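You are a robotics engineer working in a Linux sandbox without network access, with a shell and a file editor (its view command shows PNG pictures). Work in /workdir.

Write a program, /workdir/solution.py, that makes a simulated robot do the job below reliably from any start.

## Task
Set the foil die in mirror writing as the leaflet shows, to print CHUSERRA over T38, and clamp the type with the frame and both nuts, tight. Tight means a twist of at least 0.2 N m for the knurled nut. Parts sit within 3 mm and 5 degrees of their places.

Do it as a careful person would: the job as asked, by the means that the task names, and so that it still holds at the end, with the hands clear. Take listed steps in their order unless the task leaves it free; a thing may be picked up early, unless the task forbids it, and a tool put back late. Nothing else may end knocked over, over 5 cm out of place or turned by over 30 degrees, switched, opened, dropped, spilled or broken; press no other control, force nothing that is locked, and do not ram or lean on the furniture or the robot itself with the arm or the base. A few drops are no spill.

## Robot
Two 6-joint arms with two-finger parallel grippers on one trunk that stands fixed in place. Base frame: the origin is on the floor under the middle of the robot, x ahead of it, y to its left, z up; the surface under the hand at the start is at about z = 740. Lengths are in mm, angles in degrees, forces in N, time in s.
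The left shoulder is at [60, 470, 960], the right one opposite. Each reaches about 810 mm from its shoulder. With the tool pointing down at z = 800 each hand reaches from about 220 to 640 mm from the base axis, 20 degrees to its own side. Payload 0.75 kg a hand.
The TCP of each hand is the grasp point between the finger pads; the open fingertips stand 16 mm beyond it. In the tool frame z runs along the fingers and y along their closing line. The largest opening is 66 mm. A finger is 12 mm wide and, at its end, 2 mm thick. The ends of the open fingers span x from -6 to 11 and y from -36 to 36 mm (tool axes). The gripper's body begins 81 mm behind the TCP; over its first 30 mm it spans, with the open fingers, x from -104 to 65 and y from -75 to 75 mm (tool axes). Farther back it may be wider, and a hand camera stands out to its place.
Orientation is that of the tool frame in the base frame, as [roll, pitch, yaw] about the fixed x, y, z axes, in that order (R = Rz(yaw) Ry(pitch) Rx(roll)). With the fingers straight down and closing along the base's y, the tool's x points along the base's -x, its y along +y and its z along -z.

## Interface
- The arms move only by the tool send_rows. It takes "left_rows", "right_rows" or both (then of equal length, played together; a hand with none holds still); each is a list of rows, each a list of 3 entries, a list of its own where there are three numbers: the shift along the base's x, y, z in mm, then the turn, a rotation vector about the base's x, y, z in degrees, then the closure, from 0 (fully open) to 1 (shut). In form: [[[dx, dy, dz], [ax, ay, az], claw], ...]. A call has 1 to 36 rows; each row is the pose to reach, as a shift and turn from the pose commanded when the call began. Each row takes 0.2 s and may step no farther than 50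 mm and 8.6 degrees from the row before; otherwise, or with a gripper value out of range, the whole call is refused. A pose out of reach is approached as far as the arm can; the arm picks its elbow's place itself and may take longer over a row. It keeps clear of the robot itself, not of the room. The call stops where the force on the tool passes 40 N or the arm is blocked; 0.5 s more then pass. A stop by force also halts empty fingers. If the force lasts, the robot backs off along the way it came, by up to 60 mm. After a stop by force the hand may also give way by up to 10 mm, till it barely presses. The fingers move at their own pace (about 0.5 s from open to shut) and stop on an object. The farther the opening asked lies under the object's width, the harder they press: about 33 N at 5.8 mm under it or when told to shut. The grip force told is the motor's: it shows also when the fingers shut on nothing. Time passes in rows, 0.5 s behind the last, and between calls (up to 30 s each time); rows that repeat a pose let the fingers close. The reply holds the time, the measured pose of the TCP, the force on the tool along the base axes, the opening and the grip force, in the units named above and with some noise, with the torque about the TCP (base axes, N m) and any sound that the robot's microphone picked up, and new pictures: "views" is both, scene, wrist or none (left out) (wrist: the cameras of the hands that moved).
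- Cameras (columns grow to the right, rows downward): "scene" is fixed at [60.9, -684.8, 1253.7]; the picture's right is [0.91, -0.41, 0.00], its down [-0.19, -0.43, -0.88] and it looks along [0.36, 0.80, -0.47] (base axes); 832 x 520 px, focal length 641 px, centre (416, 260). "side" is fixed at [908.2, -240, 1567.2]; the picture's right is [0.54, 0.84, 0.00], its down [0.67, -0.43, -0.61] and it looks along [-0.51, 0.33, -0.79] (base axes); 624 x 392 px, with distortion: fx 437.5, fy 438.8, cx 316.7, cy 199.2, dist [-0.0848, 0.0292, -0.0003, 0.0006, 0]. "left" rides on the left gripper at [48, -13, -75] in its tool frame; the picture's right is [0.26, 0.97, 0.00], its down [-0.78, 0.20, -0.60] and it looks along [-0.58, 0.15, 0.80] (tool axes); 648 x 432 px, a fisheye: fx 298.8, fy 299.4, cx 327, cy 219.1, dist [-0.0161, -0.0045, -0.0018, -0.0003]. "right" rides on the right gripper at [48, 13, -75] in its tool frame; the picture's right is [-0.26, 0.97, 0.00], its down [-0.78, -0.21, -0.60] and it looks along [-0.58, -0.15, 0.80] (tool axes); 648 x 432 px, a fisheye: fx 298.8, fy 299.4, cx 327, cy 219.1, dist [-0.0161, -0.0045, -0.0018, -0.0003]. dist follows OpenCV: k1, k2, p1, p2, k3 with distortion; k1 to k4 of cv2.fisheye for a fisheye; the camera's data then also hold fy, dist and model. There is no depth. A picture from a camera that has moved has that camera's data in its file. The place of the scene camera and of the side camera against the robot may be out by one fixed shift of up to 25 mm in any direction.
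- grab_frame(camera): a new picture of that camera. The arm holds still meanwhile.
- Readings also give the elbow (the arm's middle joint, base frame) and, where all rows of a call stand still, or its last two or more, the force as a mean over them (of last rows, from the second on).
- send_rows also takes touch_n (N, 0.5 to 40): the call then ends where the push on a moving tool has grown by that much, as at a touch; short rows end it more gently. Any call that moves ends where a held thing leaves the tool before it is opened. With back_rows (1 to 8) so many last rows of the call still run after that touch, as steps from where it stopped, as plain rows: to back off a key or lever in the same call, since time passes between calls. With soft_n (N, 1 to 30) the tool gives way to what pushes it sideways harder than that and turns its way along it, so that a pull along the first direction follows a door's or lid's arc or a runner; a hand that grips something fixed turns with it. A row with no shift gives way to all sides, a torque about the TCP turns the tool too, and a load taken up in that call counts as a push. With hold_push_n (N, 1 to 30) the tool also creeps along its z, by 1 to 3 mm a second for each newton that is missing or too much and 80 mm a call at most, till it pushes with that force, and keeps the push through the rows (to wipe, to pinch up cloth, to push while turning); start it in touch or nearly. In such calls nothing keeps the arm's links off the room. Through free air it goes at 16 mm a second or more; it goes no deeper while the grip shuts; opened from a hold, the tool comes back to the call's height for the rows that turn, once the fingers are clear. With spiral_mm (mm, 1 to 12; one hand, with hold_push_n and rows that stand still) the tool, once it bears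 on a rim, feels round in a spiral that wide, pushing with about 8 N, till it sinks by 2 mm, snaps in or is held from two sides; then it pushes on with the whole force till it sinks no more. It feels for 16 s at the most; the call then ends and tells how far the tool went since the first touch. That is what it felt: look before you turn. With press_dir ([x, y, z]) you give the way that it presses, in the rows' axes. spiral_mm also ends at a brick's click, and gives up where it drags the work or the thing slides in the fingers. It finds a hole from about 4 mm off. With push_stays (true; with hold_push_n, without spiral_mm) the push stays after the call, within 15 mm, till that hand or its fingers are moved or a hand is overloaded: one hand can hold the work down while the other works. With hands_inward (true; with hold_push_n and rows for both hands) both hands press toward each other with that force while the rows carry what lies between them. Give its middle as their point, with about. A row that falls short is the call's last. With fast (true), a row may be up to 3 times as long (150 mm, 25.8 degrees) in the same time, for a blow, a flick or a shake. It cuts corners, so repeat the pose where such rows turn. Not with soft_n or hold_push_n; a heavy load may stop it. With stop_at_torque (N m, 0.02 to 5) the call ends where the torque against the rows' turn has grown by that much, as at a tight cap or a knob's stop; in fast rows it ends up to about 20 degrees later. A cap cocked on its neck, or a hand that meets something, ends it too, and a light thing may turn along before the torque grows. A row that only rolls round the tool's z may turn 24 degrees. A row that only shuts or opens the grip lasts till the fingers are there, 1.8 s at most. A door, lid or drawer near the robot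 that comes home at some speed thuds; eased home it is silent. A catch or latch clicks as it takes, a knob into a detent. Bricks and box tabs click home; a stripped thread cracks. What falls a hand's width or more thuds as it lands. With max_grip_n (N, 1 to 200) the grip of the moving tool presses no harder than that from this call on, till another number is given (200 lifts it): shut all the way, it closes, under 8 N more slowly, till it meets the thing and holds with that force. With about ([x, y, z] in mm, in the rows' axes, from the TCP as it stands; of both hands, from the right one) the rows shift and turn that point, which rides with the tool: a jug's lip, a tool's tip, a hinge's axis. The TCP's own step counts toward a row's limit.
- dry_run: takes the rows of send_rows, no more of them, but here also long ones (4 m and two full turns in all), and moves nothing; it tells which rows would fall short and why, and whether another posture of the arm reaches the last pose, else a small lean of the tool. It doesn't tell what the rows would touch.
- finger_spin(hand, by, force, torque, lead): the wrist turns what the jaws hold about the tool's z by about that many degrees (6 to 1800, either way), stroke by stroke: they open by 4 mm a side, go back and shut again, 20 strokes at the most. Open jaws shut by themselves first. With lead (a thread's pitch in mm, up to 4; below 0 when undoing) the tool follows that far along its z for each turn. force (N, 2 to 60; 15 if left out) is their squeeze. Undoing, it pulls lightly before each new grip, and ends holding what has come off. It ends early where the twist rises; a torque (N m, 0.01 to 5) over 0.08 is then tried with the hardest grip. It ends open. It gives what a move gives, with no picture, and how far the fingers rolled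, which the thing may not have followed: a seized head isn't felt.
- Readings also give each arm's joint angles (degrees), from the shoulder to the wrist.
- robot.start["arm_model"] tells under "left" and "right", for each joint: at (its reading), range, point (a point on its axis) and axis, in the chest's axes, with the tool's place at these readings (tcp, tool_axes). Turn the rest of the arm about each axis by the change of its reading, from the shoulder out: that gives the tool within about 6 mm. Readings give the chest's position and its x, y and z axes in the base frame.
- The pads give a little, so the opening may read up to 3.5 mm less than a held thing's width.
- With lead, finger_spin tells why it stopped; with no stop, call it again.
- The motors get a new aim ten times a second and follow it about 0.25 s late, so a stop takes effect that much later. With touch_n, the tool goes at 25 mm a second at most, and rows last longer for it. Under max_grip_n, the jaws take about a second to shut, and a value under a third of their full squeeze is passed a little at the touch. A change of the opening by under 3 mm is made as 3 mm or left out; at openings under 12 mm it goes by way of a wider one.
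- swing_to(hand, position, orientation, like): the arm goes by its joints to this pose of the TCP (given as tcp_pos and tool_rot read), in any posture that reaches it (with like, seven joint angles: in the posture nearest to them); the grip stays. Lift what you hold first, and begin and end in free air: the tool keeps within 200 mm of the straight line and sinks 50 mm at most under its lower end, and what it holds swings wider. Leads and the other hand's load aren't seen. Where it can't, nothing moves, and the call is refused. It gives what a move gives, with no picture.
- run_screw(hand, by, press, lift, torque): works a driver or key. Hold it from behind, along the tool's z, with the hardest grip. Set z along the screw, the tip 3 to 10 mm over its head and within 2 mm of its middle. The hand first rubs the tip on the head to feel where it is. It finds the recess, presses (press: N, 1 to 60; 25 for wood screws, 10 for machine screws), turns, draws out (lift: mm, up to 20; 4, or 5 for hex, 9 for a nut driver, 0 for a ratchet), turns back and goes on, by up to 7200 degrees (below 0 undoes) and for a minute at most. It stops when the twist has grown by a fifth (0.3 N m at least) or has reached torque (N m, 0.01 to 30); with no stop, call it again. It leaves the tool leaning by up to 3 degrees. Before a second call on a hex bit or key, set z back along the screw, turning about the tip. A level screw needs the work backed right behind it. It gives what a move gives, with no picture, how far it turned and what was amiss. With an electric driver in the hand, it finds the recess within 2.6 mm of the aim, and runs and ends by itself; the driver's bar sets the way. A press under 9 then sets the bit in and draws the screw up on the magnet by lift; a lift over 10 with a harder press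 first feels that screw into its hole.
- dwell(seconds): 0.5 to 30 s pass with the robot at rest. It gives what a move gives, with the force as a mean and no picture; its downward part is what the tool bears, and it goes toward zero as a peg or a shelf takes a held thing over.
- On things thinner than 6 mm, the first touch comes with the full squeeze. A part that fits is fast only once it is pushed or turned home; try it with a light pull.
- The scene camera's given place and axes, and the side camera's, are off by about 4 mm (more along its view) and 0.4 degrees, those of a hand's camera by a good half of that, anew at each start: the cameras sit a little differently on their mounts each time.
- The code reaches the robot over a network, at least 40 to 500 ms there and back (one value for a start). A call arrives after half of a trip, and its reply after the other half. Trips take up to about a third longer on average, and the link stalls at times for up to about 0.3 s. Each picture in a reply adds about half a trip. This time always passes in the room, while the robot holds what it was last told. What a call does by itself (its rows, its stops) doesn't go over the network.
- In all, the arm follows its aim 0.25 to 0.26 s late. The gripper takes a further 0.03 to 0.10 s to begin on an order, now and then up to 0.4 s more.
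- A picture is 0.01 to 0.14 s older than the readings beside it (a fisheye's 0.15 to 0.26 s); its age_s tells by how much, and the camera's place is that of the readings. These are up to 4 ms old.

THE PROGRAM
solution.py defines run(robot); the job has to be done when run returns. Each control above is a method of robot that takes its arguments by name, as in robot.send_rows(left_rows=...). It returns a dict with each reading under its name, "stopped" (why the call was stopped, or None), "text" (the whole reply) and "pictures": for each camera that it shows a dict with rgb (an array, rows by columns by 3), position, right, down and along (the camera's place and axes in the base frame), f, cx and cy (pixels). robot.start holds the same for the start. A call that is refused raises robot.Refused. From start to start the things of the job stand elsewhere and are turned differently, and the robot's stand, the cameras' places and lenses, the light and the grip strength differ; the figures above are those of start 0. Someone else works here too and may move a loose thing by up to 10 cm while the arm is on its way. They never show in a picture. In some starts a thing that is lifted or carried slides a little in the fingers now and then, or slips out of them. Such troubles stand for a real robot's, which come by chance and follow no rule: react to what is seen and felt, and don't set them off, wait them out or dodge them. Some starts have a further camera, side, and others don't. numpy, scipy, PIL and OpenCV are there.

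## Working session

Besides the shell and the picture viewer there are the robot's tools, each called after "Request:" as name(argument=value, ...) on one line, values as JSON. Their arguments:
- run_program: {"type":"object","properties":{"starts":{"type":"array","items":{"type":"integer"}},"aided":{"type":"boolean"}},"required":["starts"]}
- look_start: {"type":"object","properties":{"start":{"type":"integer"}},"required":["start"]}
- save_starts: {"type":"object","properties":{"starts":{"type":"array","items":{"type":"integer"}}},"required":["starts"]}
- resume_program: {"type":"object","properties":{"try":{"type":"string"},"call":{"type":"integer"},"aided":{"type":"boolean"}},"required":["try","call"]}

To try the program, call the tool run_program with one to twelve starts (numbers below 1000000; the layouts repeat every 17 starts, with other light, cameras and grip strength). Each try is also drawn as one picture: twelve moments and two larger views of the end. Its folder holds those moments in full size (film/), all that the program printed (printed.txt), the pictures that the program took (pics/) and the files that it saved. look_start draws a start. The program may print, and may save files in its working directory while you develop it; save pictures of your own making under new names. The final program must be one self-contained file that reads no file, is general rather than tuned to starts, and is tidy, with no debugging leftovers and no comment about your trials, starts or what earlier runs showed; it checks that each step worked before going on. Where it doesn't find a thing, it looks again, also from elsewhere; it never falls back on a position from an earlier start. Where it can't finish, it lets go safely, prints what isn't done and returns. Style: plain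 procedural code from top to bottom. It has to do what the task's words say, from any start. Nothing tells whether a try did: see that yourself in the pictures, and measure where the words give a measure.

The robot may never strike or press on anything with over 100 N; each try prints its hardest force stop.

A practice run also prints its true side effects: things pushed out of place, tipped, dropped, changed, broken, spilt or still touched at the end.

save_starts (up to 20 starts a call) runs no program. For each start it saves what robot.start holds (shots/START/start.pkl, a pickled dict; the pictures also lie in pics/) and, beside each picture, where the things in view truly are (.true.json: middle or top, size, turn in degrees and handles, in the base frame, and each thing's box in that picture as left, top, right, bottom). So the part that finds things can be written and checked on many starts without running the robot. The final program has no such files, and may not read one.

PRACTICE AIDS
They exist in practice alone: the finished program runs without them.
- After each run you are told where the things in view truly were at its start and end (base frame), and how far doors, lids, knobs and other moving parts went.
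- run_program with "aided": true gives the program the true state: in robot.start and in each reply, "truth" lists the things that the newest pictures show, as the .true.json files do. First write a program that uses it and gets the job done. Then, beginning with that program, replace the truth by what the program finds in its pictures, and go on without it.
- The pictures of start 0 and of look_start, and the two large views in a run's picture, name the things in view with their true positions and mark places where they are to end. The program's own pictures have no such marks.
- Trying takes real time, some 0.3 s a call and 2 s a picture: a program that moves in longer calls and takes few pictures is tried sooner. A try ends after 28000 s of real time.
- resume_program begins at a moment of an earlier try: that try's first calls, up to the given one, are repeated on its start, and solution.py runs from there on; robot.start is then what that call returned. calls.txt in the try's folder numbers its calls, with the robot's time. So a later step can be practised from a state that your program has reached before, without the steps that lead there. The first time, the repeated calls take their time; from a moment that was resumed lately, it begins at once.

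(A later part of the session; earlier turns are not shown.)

Request:
run_program(starts=[0], aided=true)

```text
start 0: the program ran to its end; ended at 75 s after 84 calls; force stops 0; side effects: none; picture: runs/003_start0/film.png
truly, at the start (base frame, mm): type holder middle [499.0, 26.0, 768.0], turned 73.0 degrees; letter c type middle [402.0, -249.0, 762.0], turned 116.0 degrees; letter h type middle [331.0, 78.0, 762.0], turned -13.0 degrees; letter u type middle [441.0, 178.0, 762.0], turned -141.0 degrees; letter s type middle [329.0, 163.0, 762.0], turned -17.0 degrees; letter e type middle [367.0, 143.0, 762.0], turned 6.0 degrees; letter r type middle [334.0, 36.0, 762.0], turned 66.0 degrees; letter r type middle [360.0, 322.0, 762.0], turned 28.0 degrees; letter a type middle [495.0, -284.0, 762.0], turned 114.0 degrees; letter t type middle [359.0, -199.0, 762.0], turned 12.0 degrees; figure three type middle [364.0, 95.0, 762.0], turned -19.0 degrees; figure eight type middle [375.0, -118.0, 762.0], turned 135.0 degrees; clamp frame middle [555.0, 270.0, 752.0], turned -177.0 degrees; knurled nut middle [356.0, -53.0, 753.0], turned 12.0 degrees; knurled nut middle [332.0, -286.0, 753.0], turned 110.0 degrees; figure six type middle [422.0, -115.0, 762.0], turned -90.0 degrees
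truly, at the end (base frame, mm): type holder middle [499.0, 26.0, 768.0], turned 73.0 degrees; letter c type middle [402.0, -249.0, 762.0], turned 116.0 degrees; letter h type middle [331.0, 78.0, 762.0], turned -13.0 degrees; letter u type middle [441.0, 178.0, 762.0], turned -141.0 degrees; letter s type middle [329.0, 163.0, 762.0], turned -17.0 degrees; letter e type middle [367.0, 143.0, 762.0], turned 6.0 degrees; letter r type middle [334.0, 36.0, 762.0], turned 66.0 degrees; letter r type middle [360.0, 322.0, 762.0], turned 28.0 degrees; letter a type middle [495.0, -284.0, 762.0], turned 114.0 degrees; letter t type middle [359.0, -199.0, 762.0], turned 12.0 degrees; figure three type middle [364.0, 95.0, 762.0], turned -19.0 degrees; figure eight type middle [375.0, -118.0, 762.0], turned 135.0 degrees; clamp frame middle [555.0, 270.0, 752.0], turned -177.0 degrees; knurled nut middle [356.0, -53.0, 753.0], turned 12.0 degrees; knurled nut middle [332.0, -286.0, 753.0], turned 110.0 degrees; type board middle [442.0, 30.0, 744.0], turned -90.0 degrees
.5, 56.9, 3.4]
2 1 48.3 [373.8, -118.4, 799.1] [-179.5, -0.9, -134.8] [-2.5, -4.5, -2.3] [48.4, 36.3, 0.0, 87.7, -0.5, 56.9, 3.4]
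2 1 49.2 [373.5, -118.5, 799.3] [-179.5, -1.0, -134.7] [-2.8, -3.7, -3.2] [48.4, 36.3, 0.0, 87.7, -0.5, 57.1, 3.4]
2 1 50.1 [373.1, -118.9, 799.5] [-179.5, -1.1, -134.7] [-3.4, -4.7, -3.9] [48.4, 36.3, 0.0, 87.6, -0.5, 57.3, 3.4]
2 -1 51.0 [373.1, -118.8, 799.7] [-179.5, -1.1, -134.7] [-3.2, -4.5, -2.0] [48.4, 36.3, 0.0, 87.6, -0.5, 57.3, 3.4]
2 -1 52.0 [373.2, -118.6, 800.0] [-179.5, -1.1, -134.7] [-2.6, -4.9, -0.9] [48.5, 36.3, 0.0, 87.5, -0.5, 57.3, 3.4]
2 -1 52.9 [373.6, -118.4, 800.2] [-179.5, -1.0, -134.7] [-4.0, -4.6, -1.0] [48.5, 36.3, 0.0, 87.5, -0.5, 57.3, 3.4]
2 -1 53.8 [373.9, -117.9, 800.3] [-179.5, -0.8, -134.7] [1.4, 0.1, -0.6] [48.5, 36.3, 0.0, 87.5, -0.5, 57.2, 3.4]
2 -1 54.7 [374.2, -117.4, 800.3] [-179.5, -0.7, -134.7] [2.0, 2.3, 0.5] [48.5, 36.3, 0.0, 87.5, -0.5, 57.0, 3.4]
2 -1 55.6 [374.2, -117.2, 800.3] [-179.5, -0.6, -134.7] [-1.3, -1.1, 0.9] [48.5, 36.3, 0.0, 87.5, -0.5, 56.9, 3.4]
2 -1 56.5 [374.7, -116.7, 800.2] [-179.6, -0.4, -134.7] [1.7, 1.8, 1.8] [48.5, 36.3, 0.0, 87.5, -0.5, 56.7, 3.4]
2 -1 57.4 [374.8, -116.6, 800.2] [-179.6, -0.3, -134.7] [-1.1, -1.5, 1.4] [48.5, 36.3, 0.0, 87.5, -0.5, 56.6, 3.4]
2 -1 58.3 [375.3, -115.8, 799.8] [-179.6, -0.1, -134.7] [1.6, 1.9, 1.8] [48.5, 36.3, 0.0, 87.5, -0.5, 56.5, 3.4]
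2 -1 59.2 [375.4, -115.7, 799.7] [-179.6, -0.1, -134.7] [2.2, 2.2, 2.7] [48.5, 36.3, 0.0, 87.5, -0.5, 56.4, 3.4]
2 1 60.1 [375.3, -115.8, 799.5] [-179.6, -0.1, -134.7] [2.1, 1.3, 3.2] [48.5, 36.3, 0.0, 87.5, -0.5, 56.3, 3.4]
2 1 61.0 [375.2, -115.8, 799.4] [-179.6, -0.1, -134.7] [-2.8, -3.7, 1.9] [48.5, 36.3, 0.0, 87.5, -0.5, 56.3, 3.4]
2 1 62.0 [375.2, -115.8, 799.4] [-179.6, -0.1, -134.7] [-2.4, -3.3, 0.1] [48.5, 36.3, 0.0, 87.5, -0.5, 56.4, 3.4]
2 1 62.9 [374.9, -116.1, 799.4] [-179.6, -0.3, -134.7] [-2.3, -2.6, -0.2] [48.5, 36.3, 0.0, 87.5, -0.5, 56.5, 3.4]
right t 64.2 err [ -3.8  -2.3 -15.1] [-1.55  1.27 -0.1 ] [-0.9, -1.0, -8.1] None
right t 65.9 err [ 4.7  4.2 18.6] [ 2.7  -0.41 -0.19] [-20.2, -21.7, -1.7] None
right t 66.8 err [ 2.8 -0.3  3.6] [ 0.4   0.29 -0.1 ] [3.9, 3.5, 5.7] None
right t 68.9 err [ -7.8  -4.  -31.4] [-2.64  1.64  0.33] [20.9, 20.3, -5.5] None
right t 70.0 err [-1.5 -0.9 -9.3] [-0.32  0.65 -0.2 ] [-0.7, -0.3, -7.7] None
left t 73.2 err [-6.1  1.6 -0.4] [-0.2  0.2  0.1] [-19.1, 7.1, 0.6] None
left t 74.4 err [ 0.6 -0.3  0.3] [-0.2  0.1  0.2] [-17.2, 6.4, 1.8] None
```

```bash
cd /workdir; ls runs/003_start0 runs/003_start0/pics; cut -c1-900 runs/003_start0/printed.txt | head -120
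```

```text
runs/003_start0:
calls.txt
film
film.png
log.pkl
pics
printed.txt
solution.py

runs/003_start0/pics:
000_left.json
000_left.png
000_right.json
000_right.png
000_scene.json
000_scene.png
000_side.json
000_side.png
004_right.json
004_right.png
008_right.json
008_right.png
009_scene.json
009_scene.png
010_side.json
010_side.png
012_right.json
012_right.png
087_right.json
087_right.png
088_scene.json
088_scene.png
091_right.json
091_right.png
092_scene.json
092_scene.png
093_side.json
093_side.png
096_left.json
096_left.png
['Refused', '__class__', '__delattr__', '__dict__', '__dir__', '__doc__', '__eq__', '__firstlineno__', '__format__', '__ge__', '__getattr__', '__getattribute__', '__getstate__', '__gt__', '__hash__', '__init__', '__init_subclass__', '__le__', '__lt__', '__module__', '__ne__', '__new__', '__reduce__', '__reduce_ex__', '__repr__', '__setattr__', '__sizeof__', '__static_attributes__', '__str__', '__subclasshook__', '__weakref__', '_answer', '_n', 'start']
[{'name': 'type holder', 'centre': [499.0, 26.0, 768.0], 'size': [185.0, 80.0, 40.0], 'yaw': 73.0, 'tilt': 0, 'foot_top_z': [748.0, 788.0]}, {'name': 'letter c type', 'centre': [402.0, -249.0, 762.0], 'size': [14.0, 24.0, 28.0], 'yaw': 116.0, 'tilt': 0, 'foot_top_z': [748.0, 776.0]}]
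right t 1.3 err [-1.1  0.1 -7.3] [-1.1   0.9   0.11] [10.3, 14.9, -2.8] None
right t 2.2 err [-0.8 -0.8 -1. ] [ 0.2 -0.1  0. ] [10.4, 15.2, -1.0] None
right t 3.1 err [-0.8 -0.9 -0.8] [ 0.2 -0.1  0. ] [4.0, 6.6, -5.8] None
clock: 3.1
left_tcp_pos: [411.1, 243.3, 1023.8]
left_tool_rot: [179.4, -0.7, 180.0]
left_force: [-2.2, 2.5, -2.5]
left_wrist_torque: [-0.18, -0.19, 0.02]
left_grip_width: 65.9
left_finger_force: 0.1
left_joint angles: [32.9, 12.2, 0.0, 81.1, -0.1, 87.7, 32.9]
left_elbow: [162.1, 404.0, 1241.0]
right_tcp_pos: [329.2, -120.9, 899.2]
right_tool_rot: [179.8, 0.1, -180.0]
right_force: [4.0, 6.6, -5.8]
right_wrist_torque: [0.24, -0.12, -0.03]
right_grip_width: 65.9
right_finger_force: 0.1
right_joint angles: [52.3, 21.3, 0.0, 92.0, 0.1, 66.4, 52.3]
right_elbow: [161.2, -340.0, 1217.9]
right joints allow a turn about the tool's z of: [120.0, -220.0]
chest position: [-0.1, -0.0, 959.9]
chest axes: [[1.0, 0.0, 0.0], [0.0, 1.0, 0.0], [0.0, 0.0, 1.0]]
dict_keys(['stopped', 'text', 'taken', 'truth', 'pictures'])
taken
right t 5.4 err [-0.7 -1.3 14.7] [ 1.56  0.7  -0.39] [-10.5, -10.9, 2.4] None
right t 6.3 err [ 1.3 -1.4  0.5] [0.28 0.28 0.2 ] [-9.7, -10.7, 2.8] None
right t 8.1 err [2.2 3.1 2.3] [ 0.   -0.42  0.3 ] [-0.2, -1.8, 5.0] None
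0 1 9.3 [376.9, -115.0, 805.8] [-179.7, 0.2, -134.7] [-3.3, -4.7, 4.0] [48.4, 35.7, 0.0, 87.2, -0.4, 56.9, 3.3]
0 1 10.2 [377.0, -115.3, 804.8] [-179.6, 0.1, -134.7] [-7.8, -8.1, 3.6] [48.4, 35.9, 0.0, 87.2, -0.4, 56.9, 3.3]
0 1 11.2 [377.1, -115.2, 804.7] [-179.6, 0.1, -134.7] [-8.4, -7.8, 3.6] [48.4, 35.9, 0.0, 87.2, -0.4, 56.9, 3.3]
0 1 12.1 [377.3, -115.2, 804.7] [-179.6, 0.1, -134.7] [-10.3, -9.9, 2.4] [48.4, 35.9, 0.0, 87.1, -0.4, 56.9, 3.3]
0 1 13.0 [378.4, -114.9, 804.4] [-179.6, 0.1, -134.8] [-11.1, -12.6, 2.8] [48.3, 36.1, 0.0, 86.8, -0.4, 57.1, 3.3]
0 1 13.9 [378.7, -114.9, 804.5] [-179.6, 0.1, -134.8] [-9.9, -9.9, 1.9] [48.2, 36.1, 0.0, 86.7, -0.4, 57.1, 3.2]
0 -1 14.8 [379.1, -115.1, 804.6] [-179.6, 0.1, -134.8] [-7.7, -9.0, 1.6] [48.2, 36.2, 0.0, 86.7, -0.4, 57.1, 3.2]
0 -1 15.7 [379.3, -115.0, 804.6] [-179.6, 0.1, -134.8] [-8.0, -8.4, 2.4] [48.2, 36.2, 0.0, 86.7, -0.4, 57.1, 3.2]
0 -1 16.6 [379.3, -115.0, 804.6] [-179.6, 0.1, -134.8] [-0.1, -1.1, 2.3] [48.2, 36.2, 0.0, 86.7, -0.4, 57.1, 3.2]
0 -1 17.5 [378.5, -114.2, 804.3] [-179.6, 0.1, -134.7] [2.2, 0.7, 2.3] [48.3, 36.2, 0.0, 86.7, -0.4, 57.1, 3.2]
0 -1 18.4 [377.4, -114.7, 803.7] [-179.6, 0.0, -134.7] [4.7, 4.5, 2.8] [48.4, 36.2, 0.0, 86.8, -0.4, 57.0, 3.3]
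0 -1 19.3 [377.2, -114.8, 803.4] [-179.6, 0.0, -134.7] [4.6, 4.9, 2.4] [48.4, 36.2, 0.0, 86.9, -0.4, 57.0, 3.3]
0 -1 20.2 [375.9, -115.1, 802.3] [-179.6, -0.1, -134.7] [5.2, 6.2, 1.2] [48.5, 36.2, 0.0, 87.1, -0.4, 56.9, 3.4]
0 -1 21.1 [374.7, -115.6, 800.8] [-179.6, -0.3, -134.7] [5.8, 6.6, 1.9] [48.6, 36.2, 0.0, 87.4, -0.4, 56.7, 3.5]
0 -1 22.0 [373.0, -116.1, 799.5] [-179.6, -0.5, -134.7] [7.3, 7.1, 1.1] [48.7, 36.2, 0.0, 87.7, -0.5, 56.6, 3.6]
0 -1 22.9 [372.8, -116.0, 799.4] [-179.6, -0.5, -134.7] [6.8, 5.9, 0.8] [48.7, 36.2, 0.0, 87.8, -0.5, 56.5, 3.6]
0 1 23.9 [372.5, -116.0, 799.2] [-179.6, -0.5, -134.7] [5.5, 5.0, -0.2] [48.7, 36.2, 0.0, 87.8, -0.5, 56.5, 3.6]
0 1 24.8 [372.3, -116.0, 799.2] [-179.6, -0.5, -134.7] [-0.5, -0.8, 0.3] [48.7, 36.2, 0.0, 87.8, -0.5, 56.5, 3.6]
0 1 25.7 [372.4, -116.0, 799.2] [-179.6, -0.5, -134.7] [-3.6, -1.9, 0.3] [48.7, 36.2, 0.0, 87.8, -0.5, 56.5, 3.6]
0 1 26.6 [372.5, -115.9, 799.3] [-179.6, -0.5, -134.7] [-7.0, -8.3, -0.1] [48.7, 36.2, 0.0, 87.8, -0.5, 56.5, 3.6]
1 1 27.5 [372.7, -115.8, 799.5] [-179.6, -0.4, -134.7] [-9.1, -9.2, -0.5] [48.7, 36.2, 0.0, 87.7, -0.5, 56.6, 3.6]
1 1 28.4 [373.4, -115.3, 800.5] [-179.6, -0.4, -134.7] [-9.3, -10.1, 0.2] [48.7, 36.2, 0.0, 87.5, -0.5, 56.7, 3.6]
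1 1 29.3 [374.4, -114.1, 801.8] [-179.6, -0.2, -134.7] [-9.8, -11.3, 0.7] [48.7, 36.2, 0.0, 87.2, -0.5, 56.9, 3.6]
1 1 30.2 [374.6, -113.8, 802.1] [-179.6, -0.2, -134.7] [-8.4, -10.4, 0.9] [48.7, 36.2, 0.0, 87.1, -0.5, 56.9, 3.6]
1 1 31.1 [374.9, -112.0, 803.6] [-179.6, 0.0, -134.7] [-11.2, -13.5, 2.2] [48.8, 36.3, 0.0, 86.7, -0.5, 57.1, 3.7]
1 1 32.0 [375.0, -111.8, 803.7] [-179.6, 0.0, -134.7] [-8.6, -11.8, 1.3] [48.8, 36.3, 0.0, 86.7, -0.5, 57.1, 3.7]
1 -1 32.9 [375.1, -111.6, 803.8] [-179.6, 0.0, -134.7] [-8.6, -10.5, 1.2] [48.9, 36.3, 0.0, 86.7, -0.5, 57.1, 3.7]
1 -1 33.8 [375.1, -111.2, 803.7] [-179.6, 0.1, -134.7] [-5.2, -5.9, 1.8] [48.9, 36.3, 0.0, 86.6, -0.5, 57.1, 3.7]
1 -1 34.7 [375.1, -111.3, 803.6] [-179.6, 0.0, -134.7] [-1.1, -0.9, 2.3] [48.9, 36.3, 0.0, 86.6, -0.5, 57.1, 3.7]
1 -1 35.6 [375.0, -111.4, 803.5] [-179.6, 0.0, -134.7] [1.9, 4.0, 1.5] [48.9, 36.3, 0.0, 86.6, -0.5, 57.1, 3.7]
1 -1 36.5 [374.6, -112.5, 802.4] [-179.6, -0.1, -134.7] [5.4, 6.9, 2.8] [48.8, 36.3, 0.0, 86.9, -0.5, 57.0, 3.7]
1 -1 37.5 [374.6, -114.5, 801.0] [-179.6, -0.3, -134.8] [6.8, 7.6, 0.9] [48.7, 36.3, 0.0, 87.2, -0.5, 56.9, 3.7]
1 -1 38.4 [374.5, -114.7, 800.8] [-179.6, -0.3, -134.8] [5.2, 6.1, 0.9] [48.6, 36.3, 0.0, 87.2, -0.5, 56.8, 3.7]
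1 -1 39.3 [374.7, -116.2, 800.4] [-179.6, -0.4, -134.8] [6.8, 7.9, 0.7] [48.5, 36.3, 0.0, 87.3, -0.5, 56.8, 3.6]
1 -1 40.2 [374.0, -117.3, 798.8] [-179.6, -0.6, -134.8] [6.6, 7.9, 1.1] [48.5, 36.3, 0.0, 87.7, -0.5, 56.6, 3.5]
1 -1 41.1 [374.5, -118.5, 798.6] [-179.6, -0.6, -134.8] [6.4, 8.9, 0.2] [48.4, 36.3, 0.0, 87.8, -0.5, 56.6, 3.4]
1 1 42.0 [374.4, -118.7, 798.5] [-179.6, -0.6, -134.8] [6.3, 8.5, -0.2] [48.4, 36.3, 0.0, 87.8, -0.5, 56.5, 3.4]
1 1 42.9 [374.4, -118.7, 798.4] [-179.6, -0.6, -134.8] [2.5, 2.7, 0.6] [48.4, 36.3, 0.0, 87.9, -0.5, 56.5, 3.4]
1 1 43.8 [374.4, -118.7, 798.4] [-179.6, -0.6, -134.8] [-0.7, -2.1, -1.2] [48.4, 36.3, 0.0, 87.9, -0.5, 56.5, 3.4]
1 1 44.7 [374.4, -118.6, 798.5] [-179.6, -0.6, -134.8] [-5.5, -7.0, -0.8] [48.4, 36.3, 0.0, 87.8, -0.5, 56.5, 3.4]
2 1 45.6 [374.3, -118.5, 798.7] [-179.6, -0.7, -134.8] [-6.9, -8.9, -2.5] [48.4, 36.3, 0.0, 87.8, -0.5, 56.6, 3.4]
2 1 46.5 [374.0, -118.7, 798.9] [-179.5, -0.8, -134.8] [-5.3, -7.0, -0.7] [48.4, 36.3, 0.0, 87.8, -0.5, 56.8, 3.4]
2 1 47.4 [373.7, -118.5, 798.9] [-179.5, -0.9, -134.8] [-4.4, -6.1, -2.7] [48.4, 36.3, 0.0, 87.7, -0.5, 56.9, 3.4]
2 1 48.3 [373.8, -118.4, 799.1] [-179.5, -0.9, -134.8] [-2.5, -4.5, -2.3] [48.4, 36.3, 0.0, 87.7, -0.5, 56.9, 3.4]
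2 1 49.2 [373.5, -118.5, 799.3] [-179.5, -1.0, -134.7] [-2.8, -3.7, -3.2] [48.4, 36.3, 0.0, 87.7, -0.5, 57.1, 3.4]
2 1 50.1 [373.1, -118.9, 799.5] [-179.5, -1.1, -134.7] [-3.4, -4.7, -3.9] [48.4, 36.3, 0.0, 87.6, -0.5, 57.3, 3.4]
2 -1 51.0 [373.1, -118.8, 799.7] [-179.5, -1.1, -134.7] [-3.2, -4.5, -2.0] [48.4, 36.3, 0.0, 87.6, -0.5, 57.3, 3.4]
2 -1 52.0 [373.2, -118.6, 800.0] [-179.5, -1.1, -134.7] [-2.6, -4.9, -0.9] [48.5, 36.3, 0.0, 87.5, -0.5, 57.3, 3.4]
2 -1 52.9 [373.6, -118.4, 800.2] [-179.5, -1.0, -134.7] [-4.0, -4.6, -1.0] [48.5, 36.3, 0.0, 87.5, -0.5, 57.3, 3.4]
2 -1 53.8 [373.9, -117.9, 800.3] [-179.5, -0.8, -134.7] [1.4, 0.1, -0.6] [48.5, 36.3, 0.0, 87.5, -0.5, 57.2, 3.4]
2 -1 54.7 [374.2, -117.4, 800.3] [-179.5, -0.7, -134.7] [2.0, 2.3, 0.5] [48.5, 36.3, 0.0, 87.5, -0.5, 57.0, 3.4]
2 -1 55.6 [374.2, -117.2, 800.3] [-179.5, -0.6, -134.7] [-1.3, -1.1, 0.9] [48.5, 36.3, 0.0, 87.5, -0.5, 56.9, 3.4]
2 -1 56.5 [374.7, -116.7, 800.2] [-179.6, -0.4, -134.7] [1.7, 1.8, 1.8] [48.5, 36.3, 0.0, 87.5, -0.5, 56.7, 3.4]
2 -1 57.4 [374.8, -116.6, 800.2] [-179.6, -0.3, -134.7] [-1.1, -1.5, 1.4] [48.5, 36.3, 0.0, 87.5, -0.5, 56.6, 3.4]
2 -1 58.3 [375.3, -115.8, 799.8] [-179.6, -0.1, -134.7] [1.6, 1.9, 1.8] [48.5, 36.3, 0.0, 87.5, -0.5, 56.5, 3.4]
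2 -1 59.2 [375.4, -115.7, 799.7] [-179.6, -0.1, -134.7] [2.2, 2.2, 2.7] [48.5, 36.3, 0.0, 87.5, -0.5, 56.4, 3.4]
2 1 60.1 [375.3, -115.8, 799.5] [-179.6, -0.1, -134.7] [2.1, 1.3, 3.2] [48.5, 36.3, 0.0, 87.5, -0.5, 56.3, 3.4]
2 1 61.0 [375.2, -115.8, 799.4] [-179.6, -0.1, -134.7] [-2.8, -3.7, 1.9] [48.5, 36.3, 0.0, 87.5, -0.5, 56.3, 3.4]
2 1 62.0 [375.2, -115.8, 799.4] [-179.6, -0.1, -134.7] [-2.4, -3.3, 0.1] [48.5, 36.3, 0.0, 87.5, -0.5, 56.4, 3.4]
2 1 62.9 [374.9, -116.1, 799.4] [-179.6, -0.3, -134.7] [-2.3, -2.6, -0.2] [48.5, 36.3, 0.0, 87.5, -0.5, 56.5, 3.4]
right t 64.2 err [ -3.8  -2.3 -15.1] [-1.55  1.27 -0.1 ] [-0.9, -1.0, -8.1] None
right t 65.9 err [ 4.7  4.2 18.6] [ 2.7  -0.41 -0.19] [-20.2, -21.7, -1.7] None
right t 66.8 err [ 2.8 -0.3  3.6] [ 0.4   0.29 -0.1 ] [3.9, 3.5, 5.7] None
right t 68.9 err [ -7.8  -4.  -31.4] [-2.64  1.64  0.33] [20.9, 20.3, -5.5] None
right t 70.0 err [-1.5 -0.9 -9.3] [-0.32  0.65 -0.2 ] [-0.7, -0.3, -7.7] None
left t 73.2 err [-6.1  1.6 -0.4] [-0.2  0.2  0.1] [-19.1, 7.1, 0.6] None
left t 74.4 err [ 0.6 -0.3  0.3] [-0.2  0.1  0.2] [-17.2, 6.4, 1.8] None
```

```bash
cd /workdir; cat > mont.py <<'E'
import cv2, numpy as np, sys
def mont(files,out,cols=2,scale=1.0):
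    ims=[cv2.imread(f) if isinstance(f,str) else f for f in files]
    ims=[cv2.resize(i,None,fx=scale,fy=scale,interpolation=cv2.INTER_CUBIC if scale>1 else cv2.INTER_AREA) for i in ims]
    H=max(i.shape[0] for i in ims); W=max(i.shape[1] for i in ims)
    ims=[np.pad(i,((0,H-i.shape[0]),(0,W-i.shape[1]),(0,0))) for i in ims]
    while len(ims)%cols: ims.append(np.zeros_like(ims[0]))
    cv2.imwrite(out,np.vstack([np.hstack(ims[i:i+cols]) for i in range(0,len(ims),cols)]))
if __name__=='__main__':
    mont(sys.argv[4:],sys.argv[1],int(sys.argv[2]),float(sys.argv[3]))
E
P=runs/003_start0/pics; python3 mont.py v/a.png 2 1.3 $P/004_right.png $P/008_right.png $P/012_right.png $P/087_right.png $P/091_right.png $P/096_left.png;  python3 mont.py v/b.png 2 1 $P/009_scene.png $P/092_scene.png $P/010_side.png $P/093_side.png
```

```text
(no output)
```

View /workdir/v/a.png

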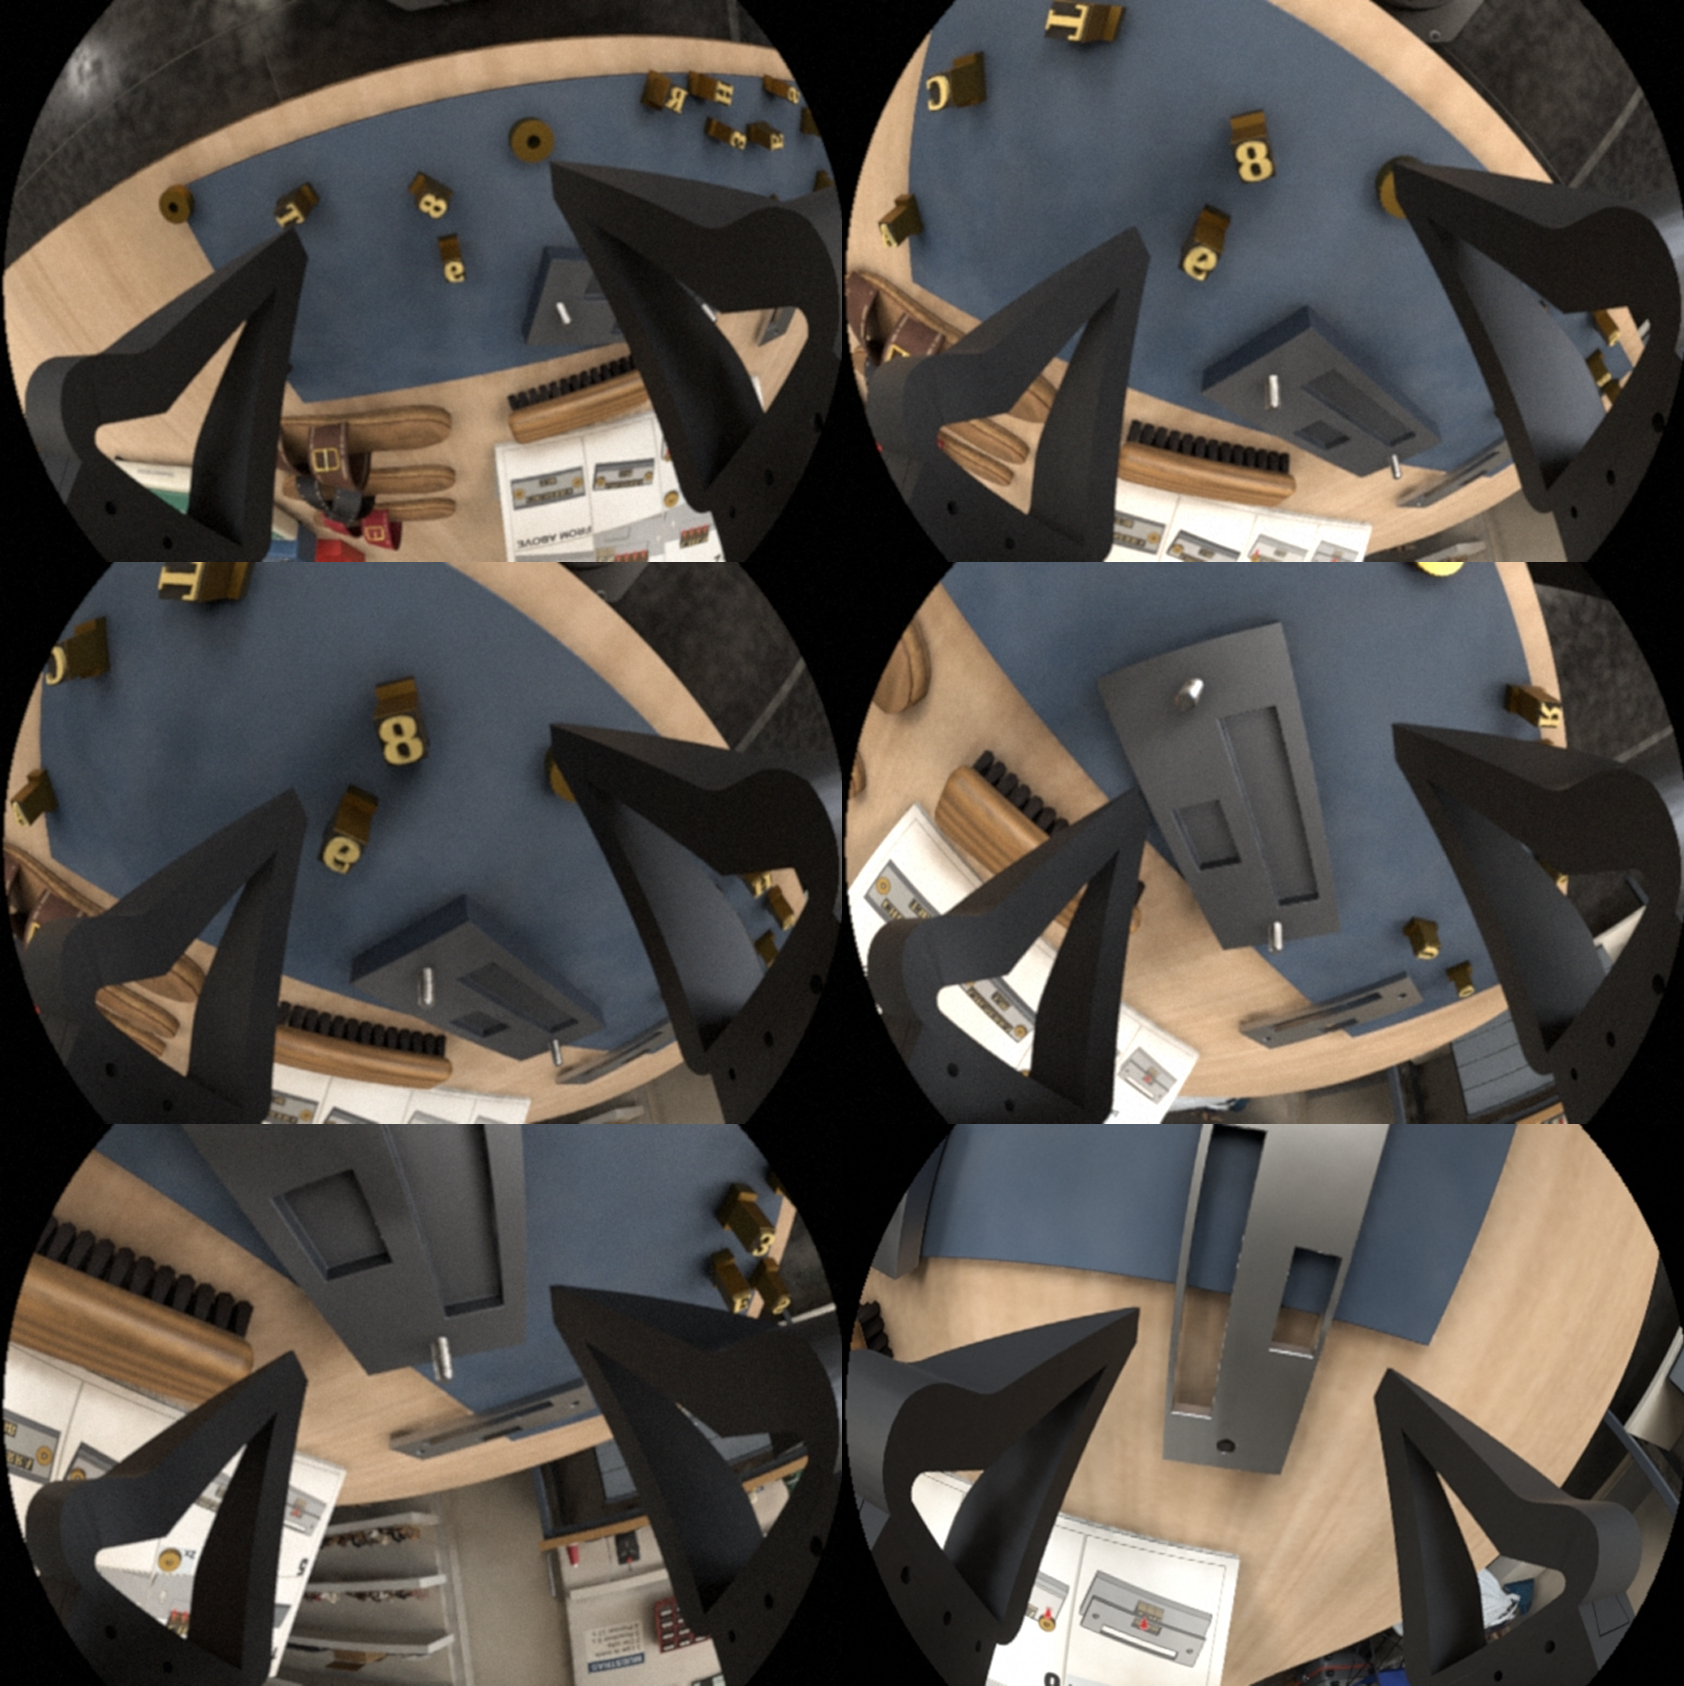

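View /workdir/v/b.png

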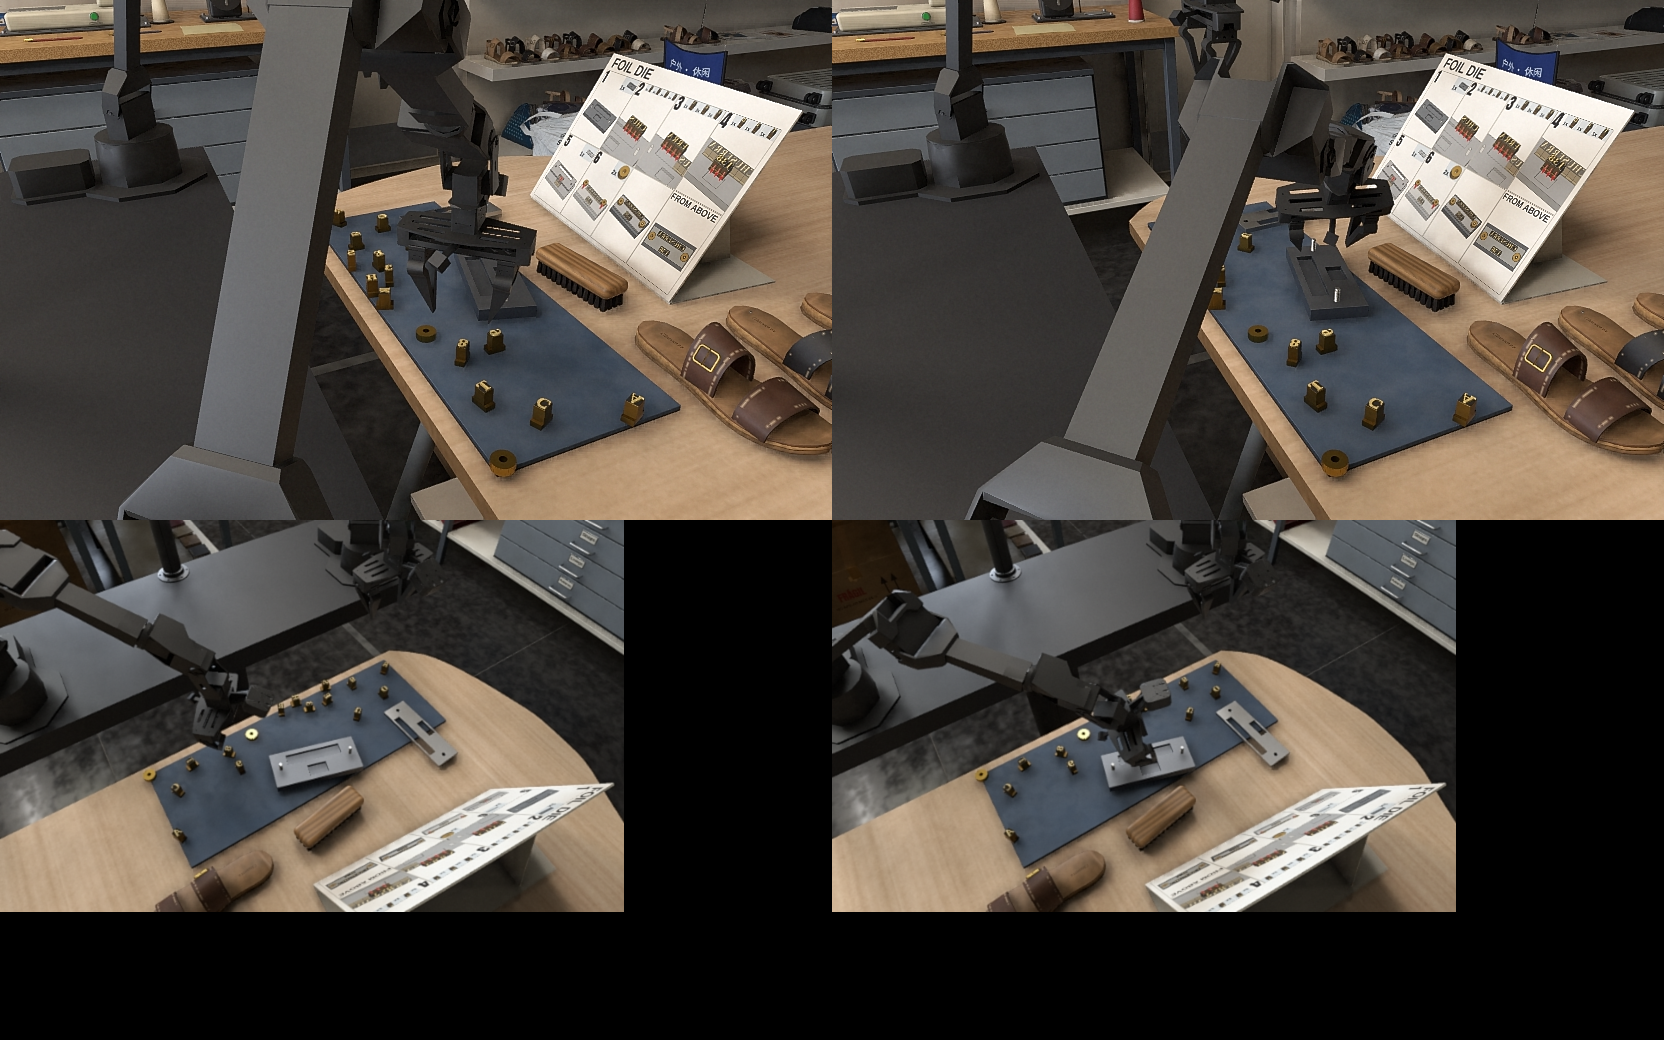

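```bash
cd /workdir; cat > /tmp/c.py <<'E'
import pickle, numpy as np, cv2
from scipy.spatial.transform import Rotation as Rot
np.set_printoptions(suppress=True,linewidth=200,precision=3)
ims=[]
for s in range(17):
    d=pickle.load(open(f'shots/{s}/start.pkl','rb'))
    o=[]
    for h in ('left','right'):
        p=d['pictures'][h]; R=Rot.from_euler('xyz',d[h+'_tool_rot'],degrees=True).as_matrix()
        o.append((np.round(R.T@(p['position']-d[h+'_tcp_pos']),1),np.round(R.T@p['along'],3)))
    p=d['pictures']['left'];q=d['pictures']['scene']
    print(s,*o[0],*o[1],p['rgb'].shape,p['f'],p['cx'],p['cy'],p.get('dist'),'|',q['position'],q['f'],q.get('model'),q['rgb'].shape[1],'side' in d['pictures'])
    if s in (1,2,3,4,5,6,7,8,9): ims.append(d['pictures']['left']['rgb'][...,::-1])
import mont
mont.mont(ims,'v/a.png',3,0.85)
E
PYTHONPATH=. python3 /tmp/c.py
```

```text
Traceback (most recent call last):
  File "/tmp/c.py", line 1, in <module>
    import pickle, numpy as np, cv2
ModuleNotFoundError: No module named 'cv2'
```

View /workdir/v/a.png

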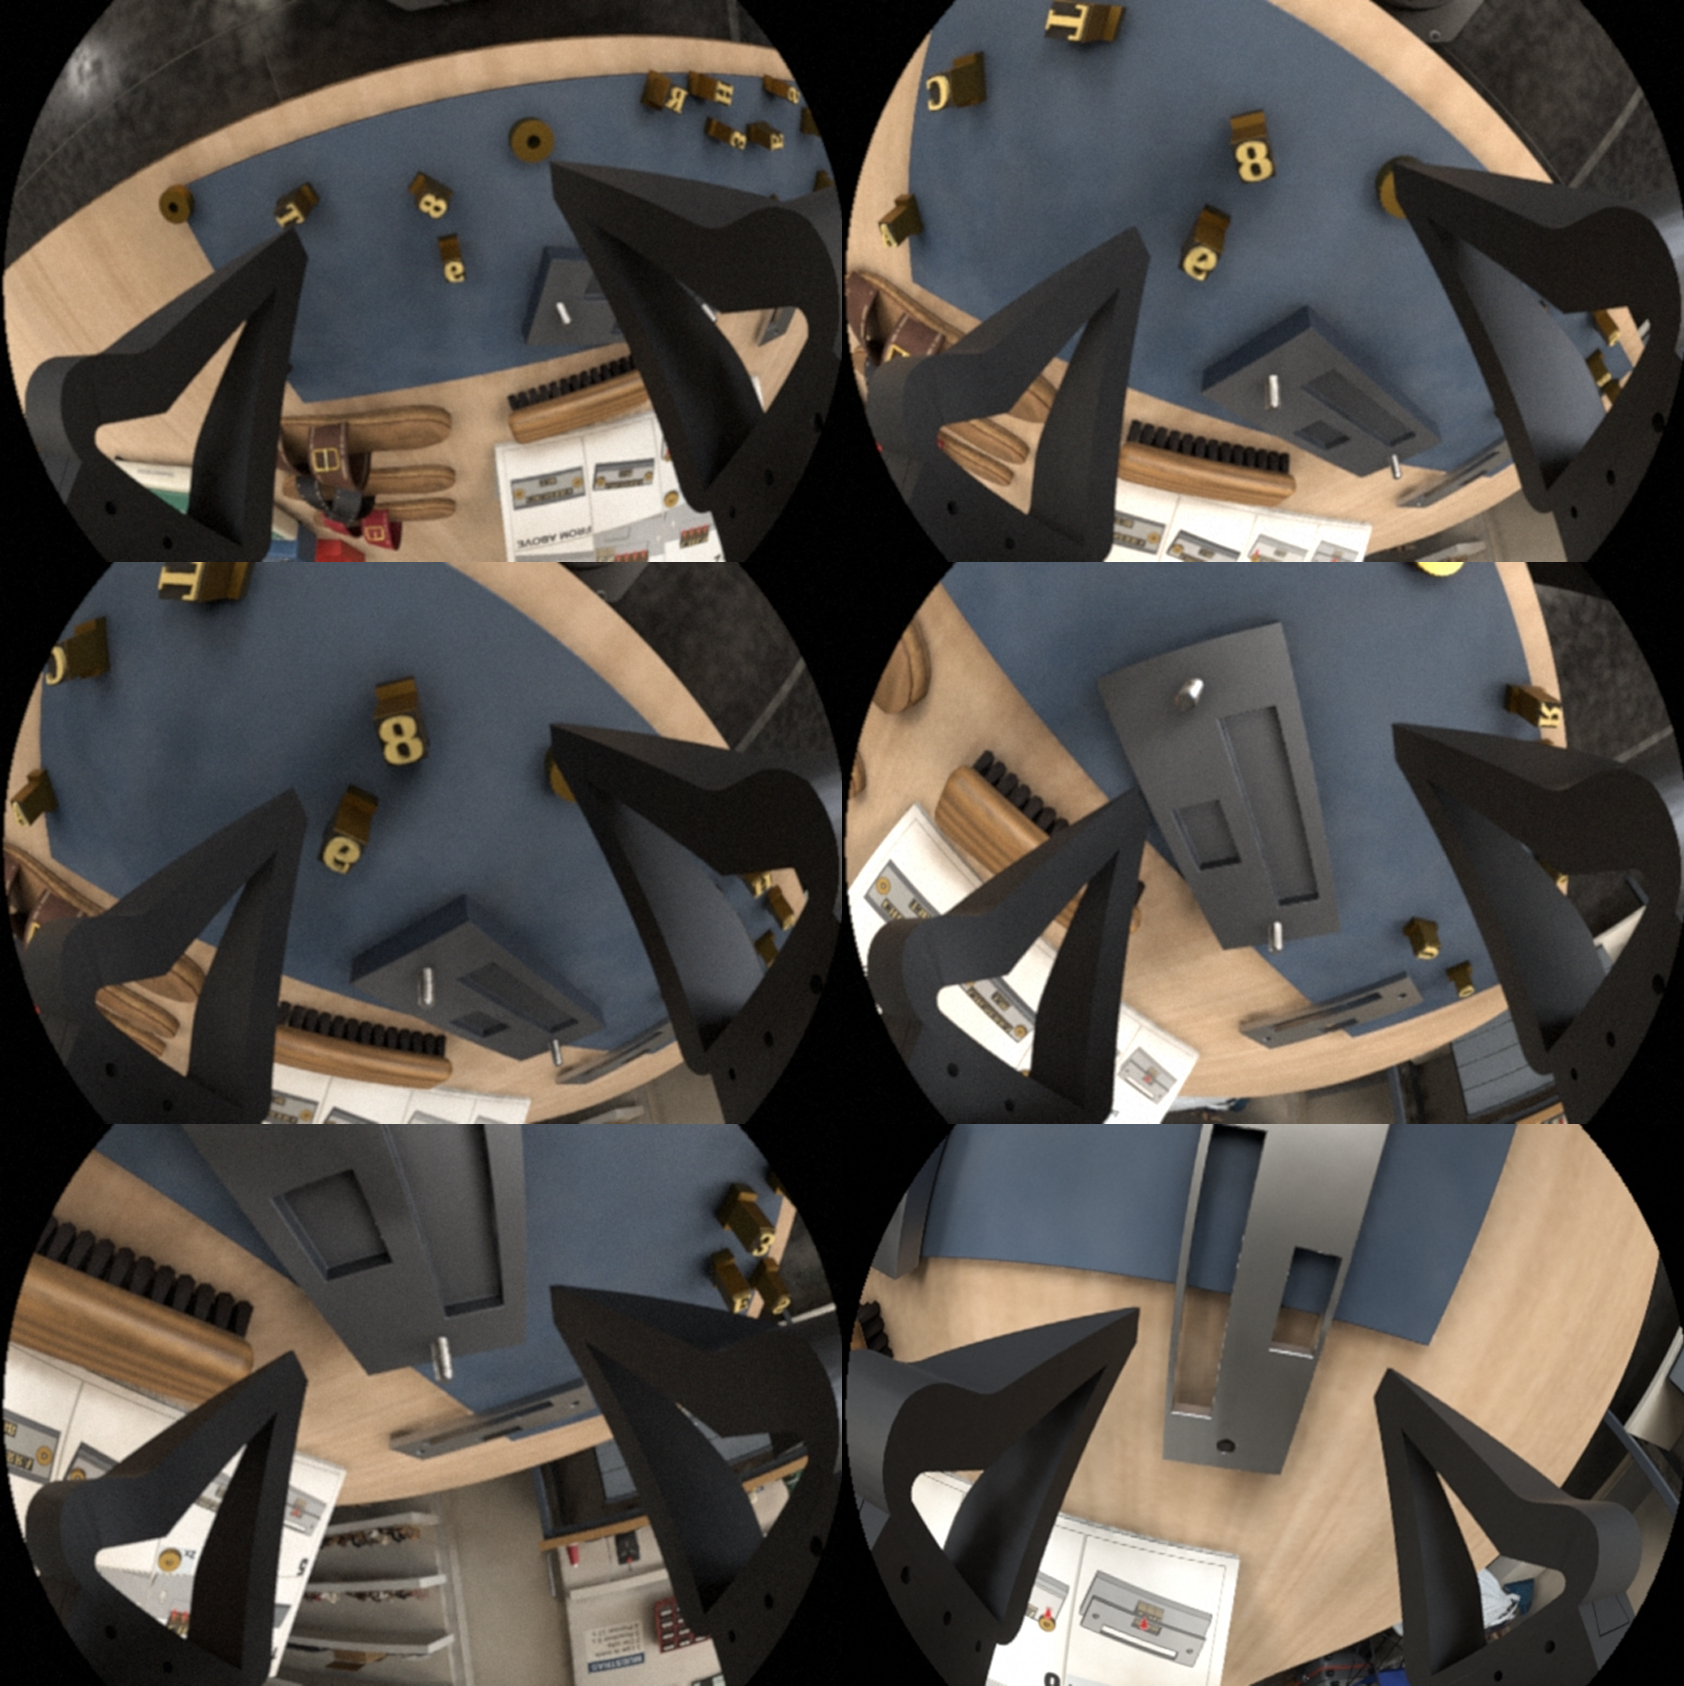

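```bash
cd /workdir; cp /tmp/c.py t.py; python3 t.py
```

```text
0 [ 47.5 -12.7 -74.5] [-0.577  0.154  0.802] [ 47.2  12.2 -75.1] [-0.578 -0.153  0.802] (432, 648, 3) 298.8 327.0 219.1 [-0.016 -0.004 -0.002 -0.   ] | [  60.9 -684.8 1253.7] 641.1 None 832 True
1 [ 47.5 -12.9 -74.5] [-0.576  0.152  0.803] [ 47.6  12.1 -75. ] [-0.577 -0.154  0.802] (432, 648, 3) 298.8 327.0 219.1 [-0.016 -0.004 -0.002 -0.   ] | [ 378.8 -901.1 1161.2] 714.3 None 832 True
2 [ 47.5 -13.2 -74.6] [-0.578  0.152  0.802] [ 47.8  11.8 -75.3] [-0.577 -0.154  0.802] (432, 648, 3) 298.8 327.0 219.1 [-0.016 -0.004 -0.002 -0.   ] | [  29.5 1048.3 1258.9] 714.3 None 832 True
3 [ 47.4 -13.1 -75. ] [-0.578  0.152  0.802] [ 47.5  11.7 -75.2] [-0.577 -0.153  0.802] (432, 648, 3) 298.8 327.0 219.1 [-0.016 -0.004 -0.002 -0.   ] | [ 141.6  808.9 1184.6] 691.8 None 832 True
4 [ 47.  -12.6 -74.6] [-0.577  0.153  0.802] [ 47.   12.3 -75.1] [-0.578 -0.153  0.801] (432, 648, 3) 298.8 327.0 219.1 [-0.016 -0.004 -0.002 -0.   ] | [ 330.  1170.4 1170.6] 714.3 None 832 True
5 [ 48.1 -12.6 -74.5] [-0.576  0.154  0.803] [ 48.  13. -75.] [-0.576 -0.153  0.803] (432, 648, 3) 298.8 327.0 219.1 [-0.016 -0.004 -0.002 -0.   ] | [ 151.7 1168.7 1347.2] 714.3 None 832 True
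6 [ 47.6 -12.5 -74.5] [-0.577  0.153  0.803] [ 46.5  13.  -75. ] [-0.577 -0.152  0.803] (432, 648, 3) 298.8 327.0 219.1 [-0.016 -0.004 -0.002 -0.   ] | [ 184.9  644.5 1234.8] 712.9 None 832 True
7 [ 48.2 -13.1 -74.6] [-0.578  0.151  0.802] [ 48.6  12.4 -75.2] [-0.578 -0.154  0.801] (432, 648, 3) 298.8 327.0 219.1 [-0.016 -0.004 -0.002 -0.   ] | [ 127.4 -990.3 1321. ] 714.3 None 832 True
8 [ 47.6 -12.8 -74.7] [-0.576  0.152  0.803] [ 47.4  12.  -74.9] [-0.576 -0.153  0.803] (432, 648, 3) 298.8 327.0 219.1 [-0.016 -0.004 -0.002 -0.   ] | [ 154.9  881.6 1260.3] 675.8 None 832 True
9 [ 47.8 -12.7 -74.7] [-0.577  0.154  0.802] [ 47.4  12.  -74.8] [-0.577 -0.152  0.802] (432, 648, 3) 298.8 327.0 219.1 [-0.016 -0.004 -0.002 -0.   ] | [ 159.4 1138.4 1354.9] 714.3 None 832 True
10 [ 48.1 -12.8 -74.7] [-0.578  0.154  0.802] [ 48.3  12.4 -75.3] [-0.577 -0.152  0.802] (432, 648, 3) 298.8 327.0 219.1 [-0.016 -0.004 -0.002 -0.   ] | [ 129.   713.9 1155.8] 714.3 None 832 True
11 [ 47.4 -13.2 -74.4] [-0.577  0.153  0.802] [ 47.1  11.9 -75.3] [-0.576 -0.152  0.803] (432, 648, 3) 298.8 327.0 219.1 [-0.016 -0.004 -0.002 -0.   ] | [ 392.9 1195.3 1179.4] 714.3 None 832 True
12 [ 48.  -12.7 -74.8] [-0.578  0.153  0.801] [ 48.   12.4 -75.2] [-0.577 -0.153  0.802] (432, 648, 3) 298.8 327.0 219.1 [-0.016 -0.004 -0.002 -0.   ] | [ 279.7 -746.5 1190.7] 673.2 None 832 True
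13 [ 47.7 -12.4 -74.4] [-0.577  0.153  0.802] [ 47.4  13.  -75.2] [-0.577 -0.152  0.803] (432, 648, 3) 298.8 327.0 219.1 [-0.016 -0.004 -0.002 -0.   ] | [ 243.   866.7 1174.3] 627.2 None 832 True
14 [ 48.1 -12.7 -74.7] [-0.577  0.152  0.802] [ 48.8  12.4 -75.1] [-0.576 -0.153  0.803] (432, 648, 3) 298.8 327.0 219.1 [-0.016 -0.004 -0.002 -0.   ] | [  163.8 -1107.8  1195.3] 714.3 None 832 True
15 [ 47.7 -13.1 -74.4] [-0.577  0.154  0.802] [ 48.1  11.8 -75. ] [-0.577 -0.152  0.803] (432, 648, 3) 298.8 327.0 219.1 [-0.016 -0.004 -0.002 -0.   ] | [ 326.3  842.8 1151.1] 625.1 None 832 True
16 [ 47.3 -12.2 -74.7] [-0.577  0.152  0.802] [ 47.3  13.2 -75.2] [-0.577 -0.153  0.802] (432, 648, 3) 298.8 327.0 219.1 [-0.016 -0.004 -0.002 -0.   ] | [ 226.1  660.  1087.9] 714.3 None 832 True
```

```bash
cd /workdir; cat > t.py <<'E'
import pickle, numpy as np, cv2, mont
ims=[]
for s in range(8):
    d=pickle.load(open(f'shots/{s}/start.pkl','rb'))
    for h,boxes in (('left',[(225,145),(420,192)]),('right',[(228,178),(428,128)])):
        im=d['pictures'][h]['rgb'][...,::-1]
        for x,y in boxes:
            c=im[y-16:y+20,x-18:x+18].astype(np.float32)
            c=(255*(c/255)**0.6).astype(np.uint8)
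            c=cv2.resize(c,None,fx=5,fy=5,interpolation=cv2.INTER_CUBIC)
            cv2.drawMarker(c,(92,82),(0,0,255),cv2.MARKER_CROSS,16,1)
            ims.append(c)
ims=[ims[s*4+k] for k in range(4) for s in range(8)]
mont.mont(ims,'v/a.png',8,1)
E
python3 t.py
```

```text
(no output)
```

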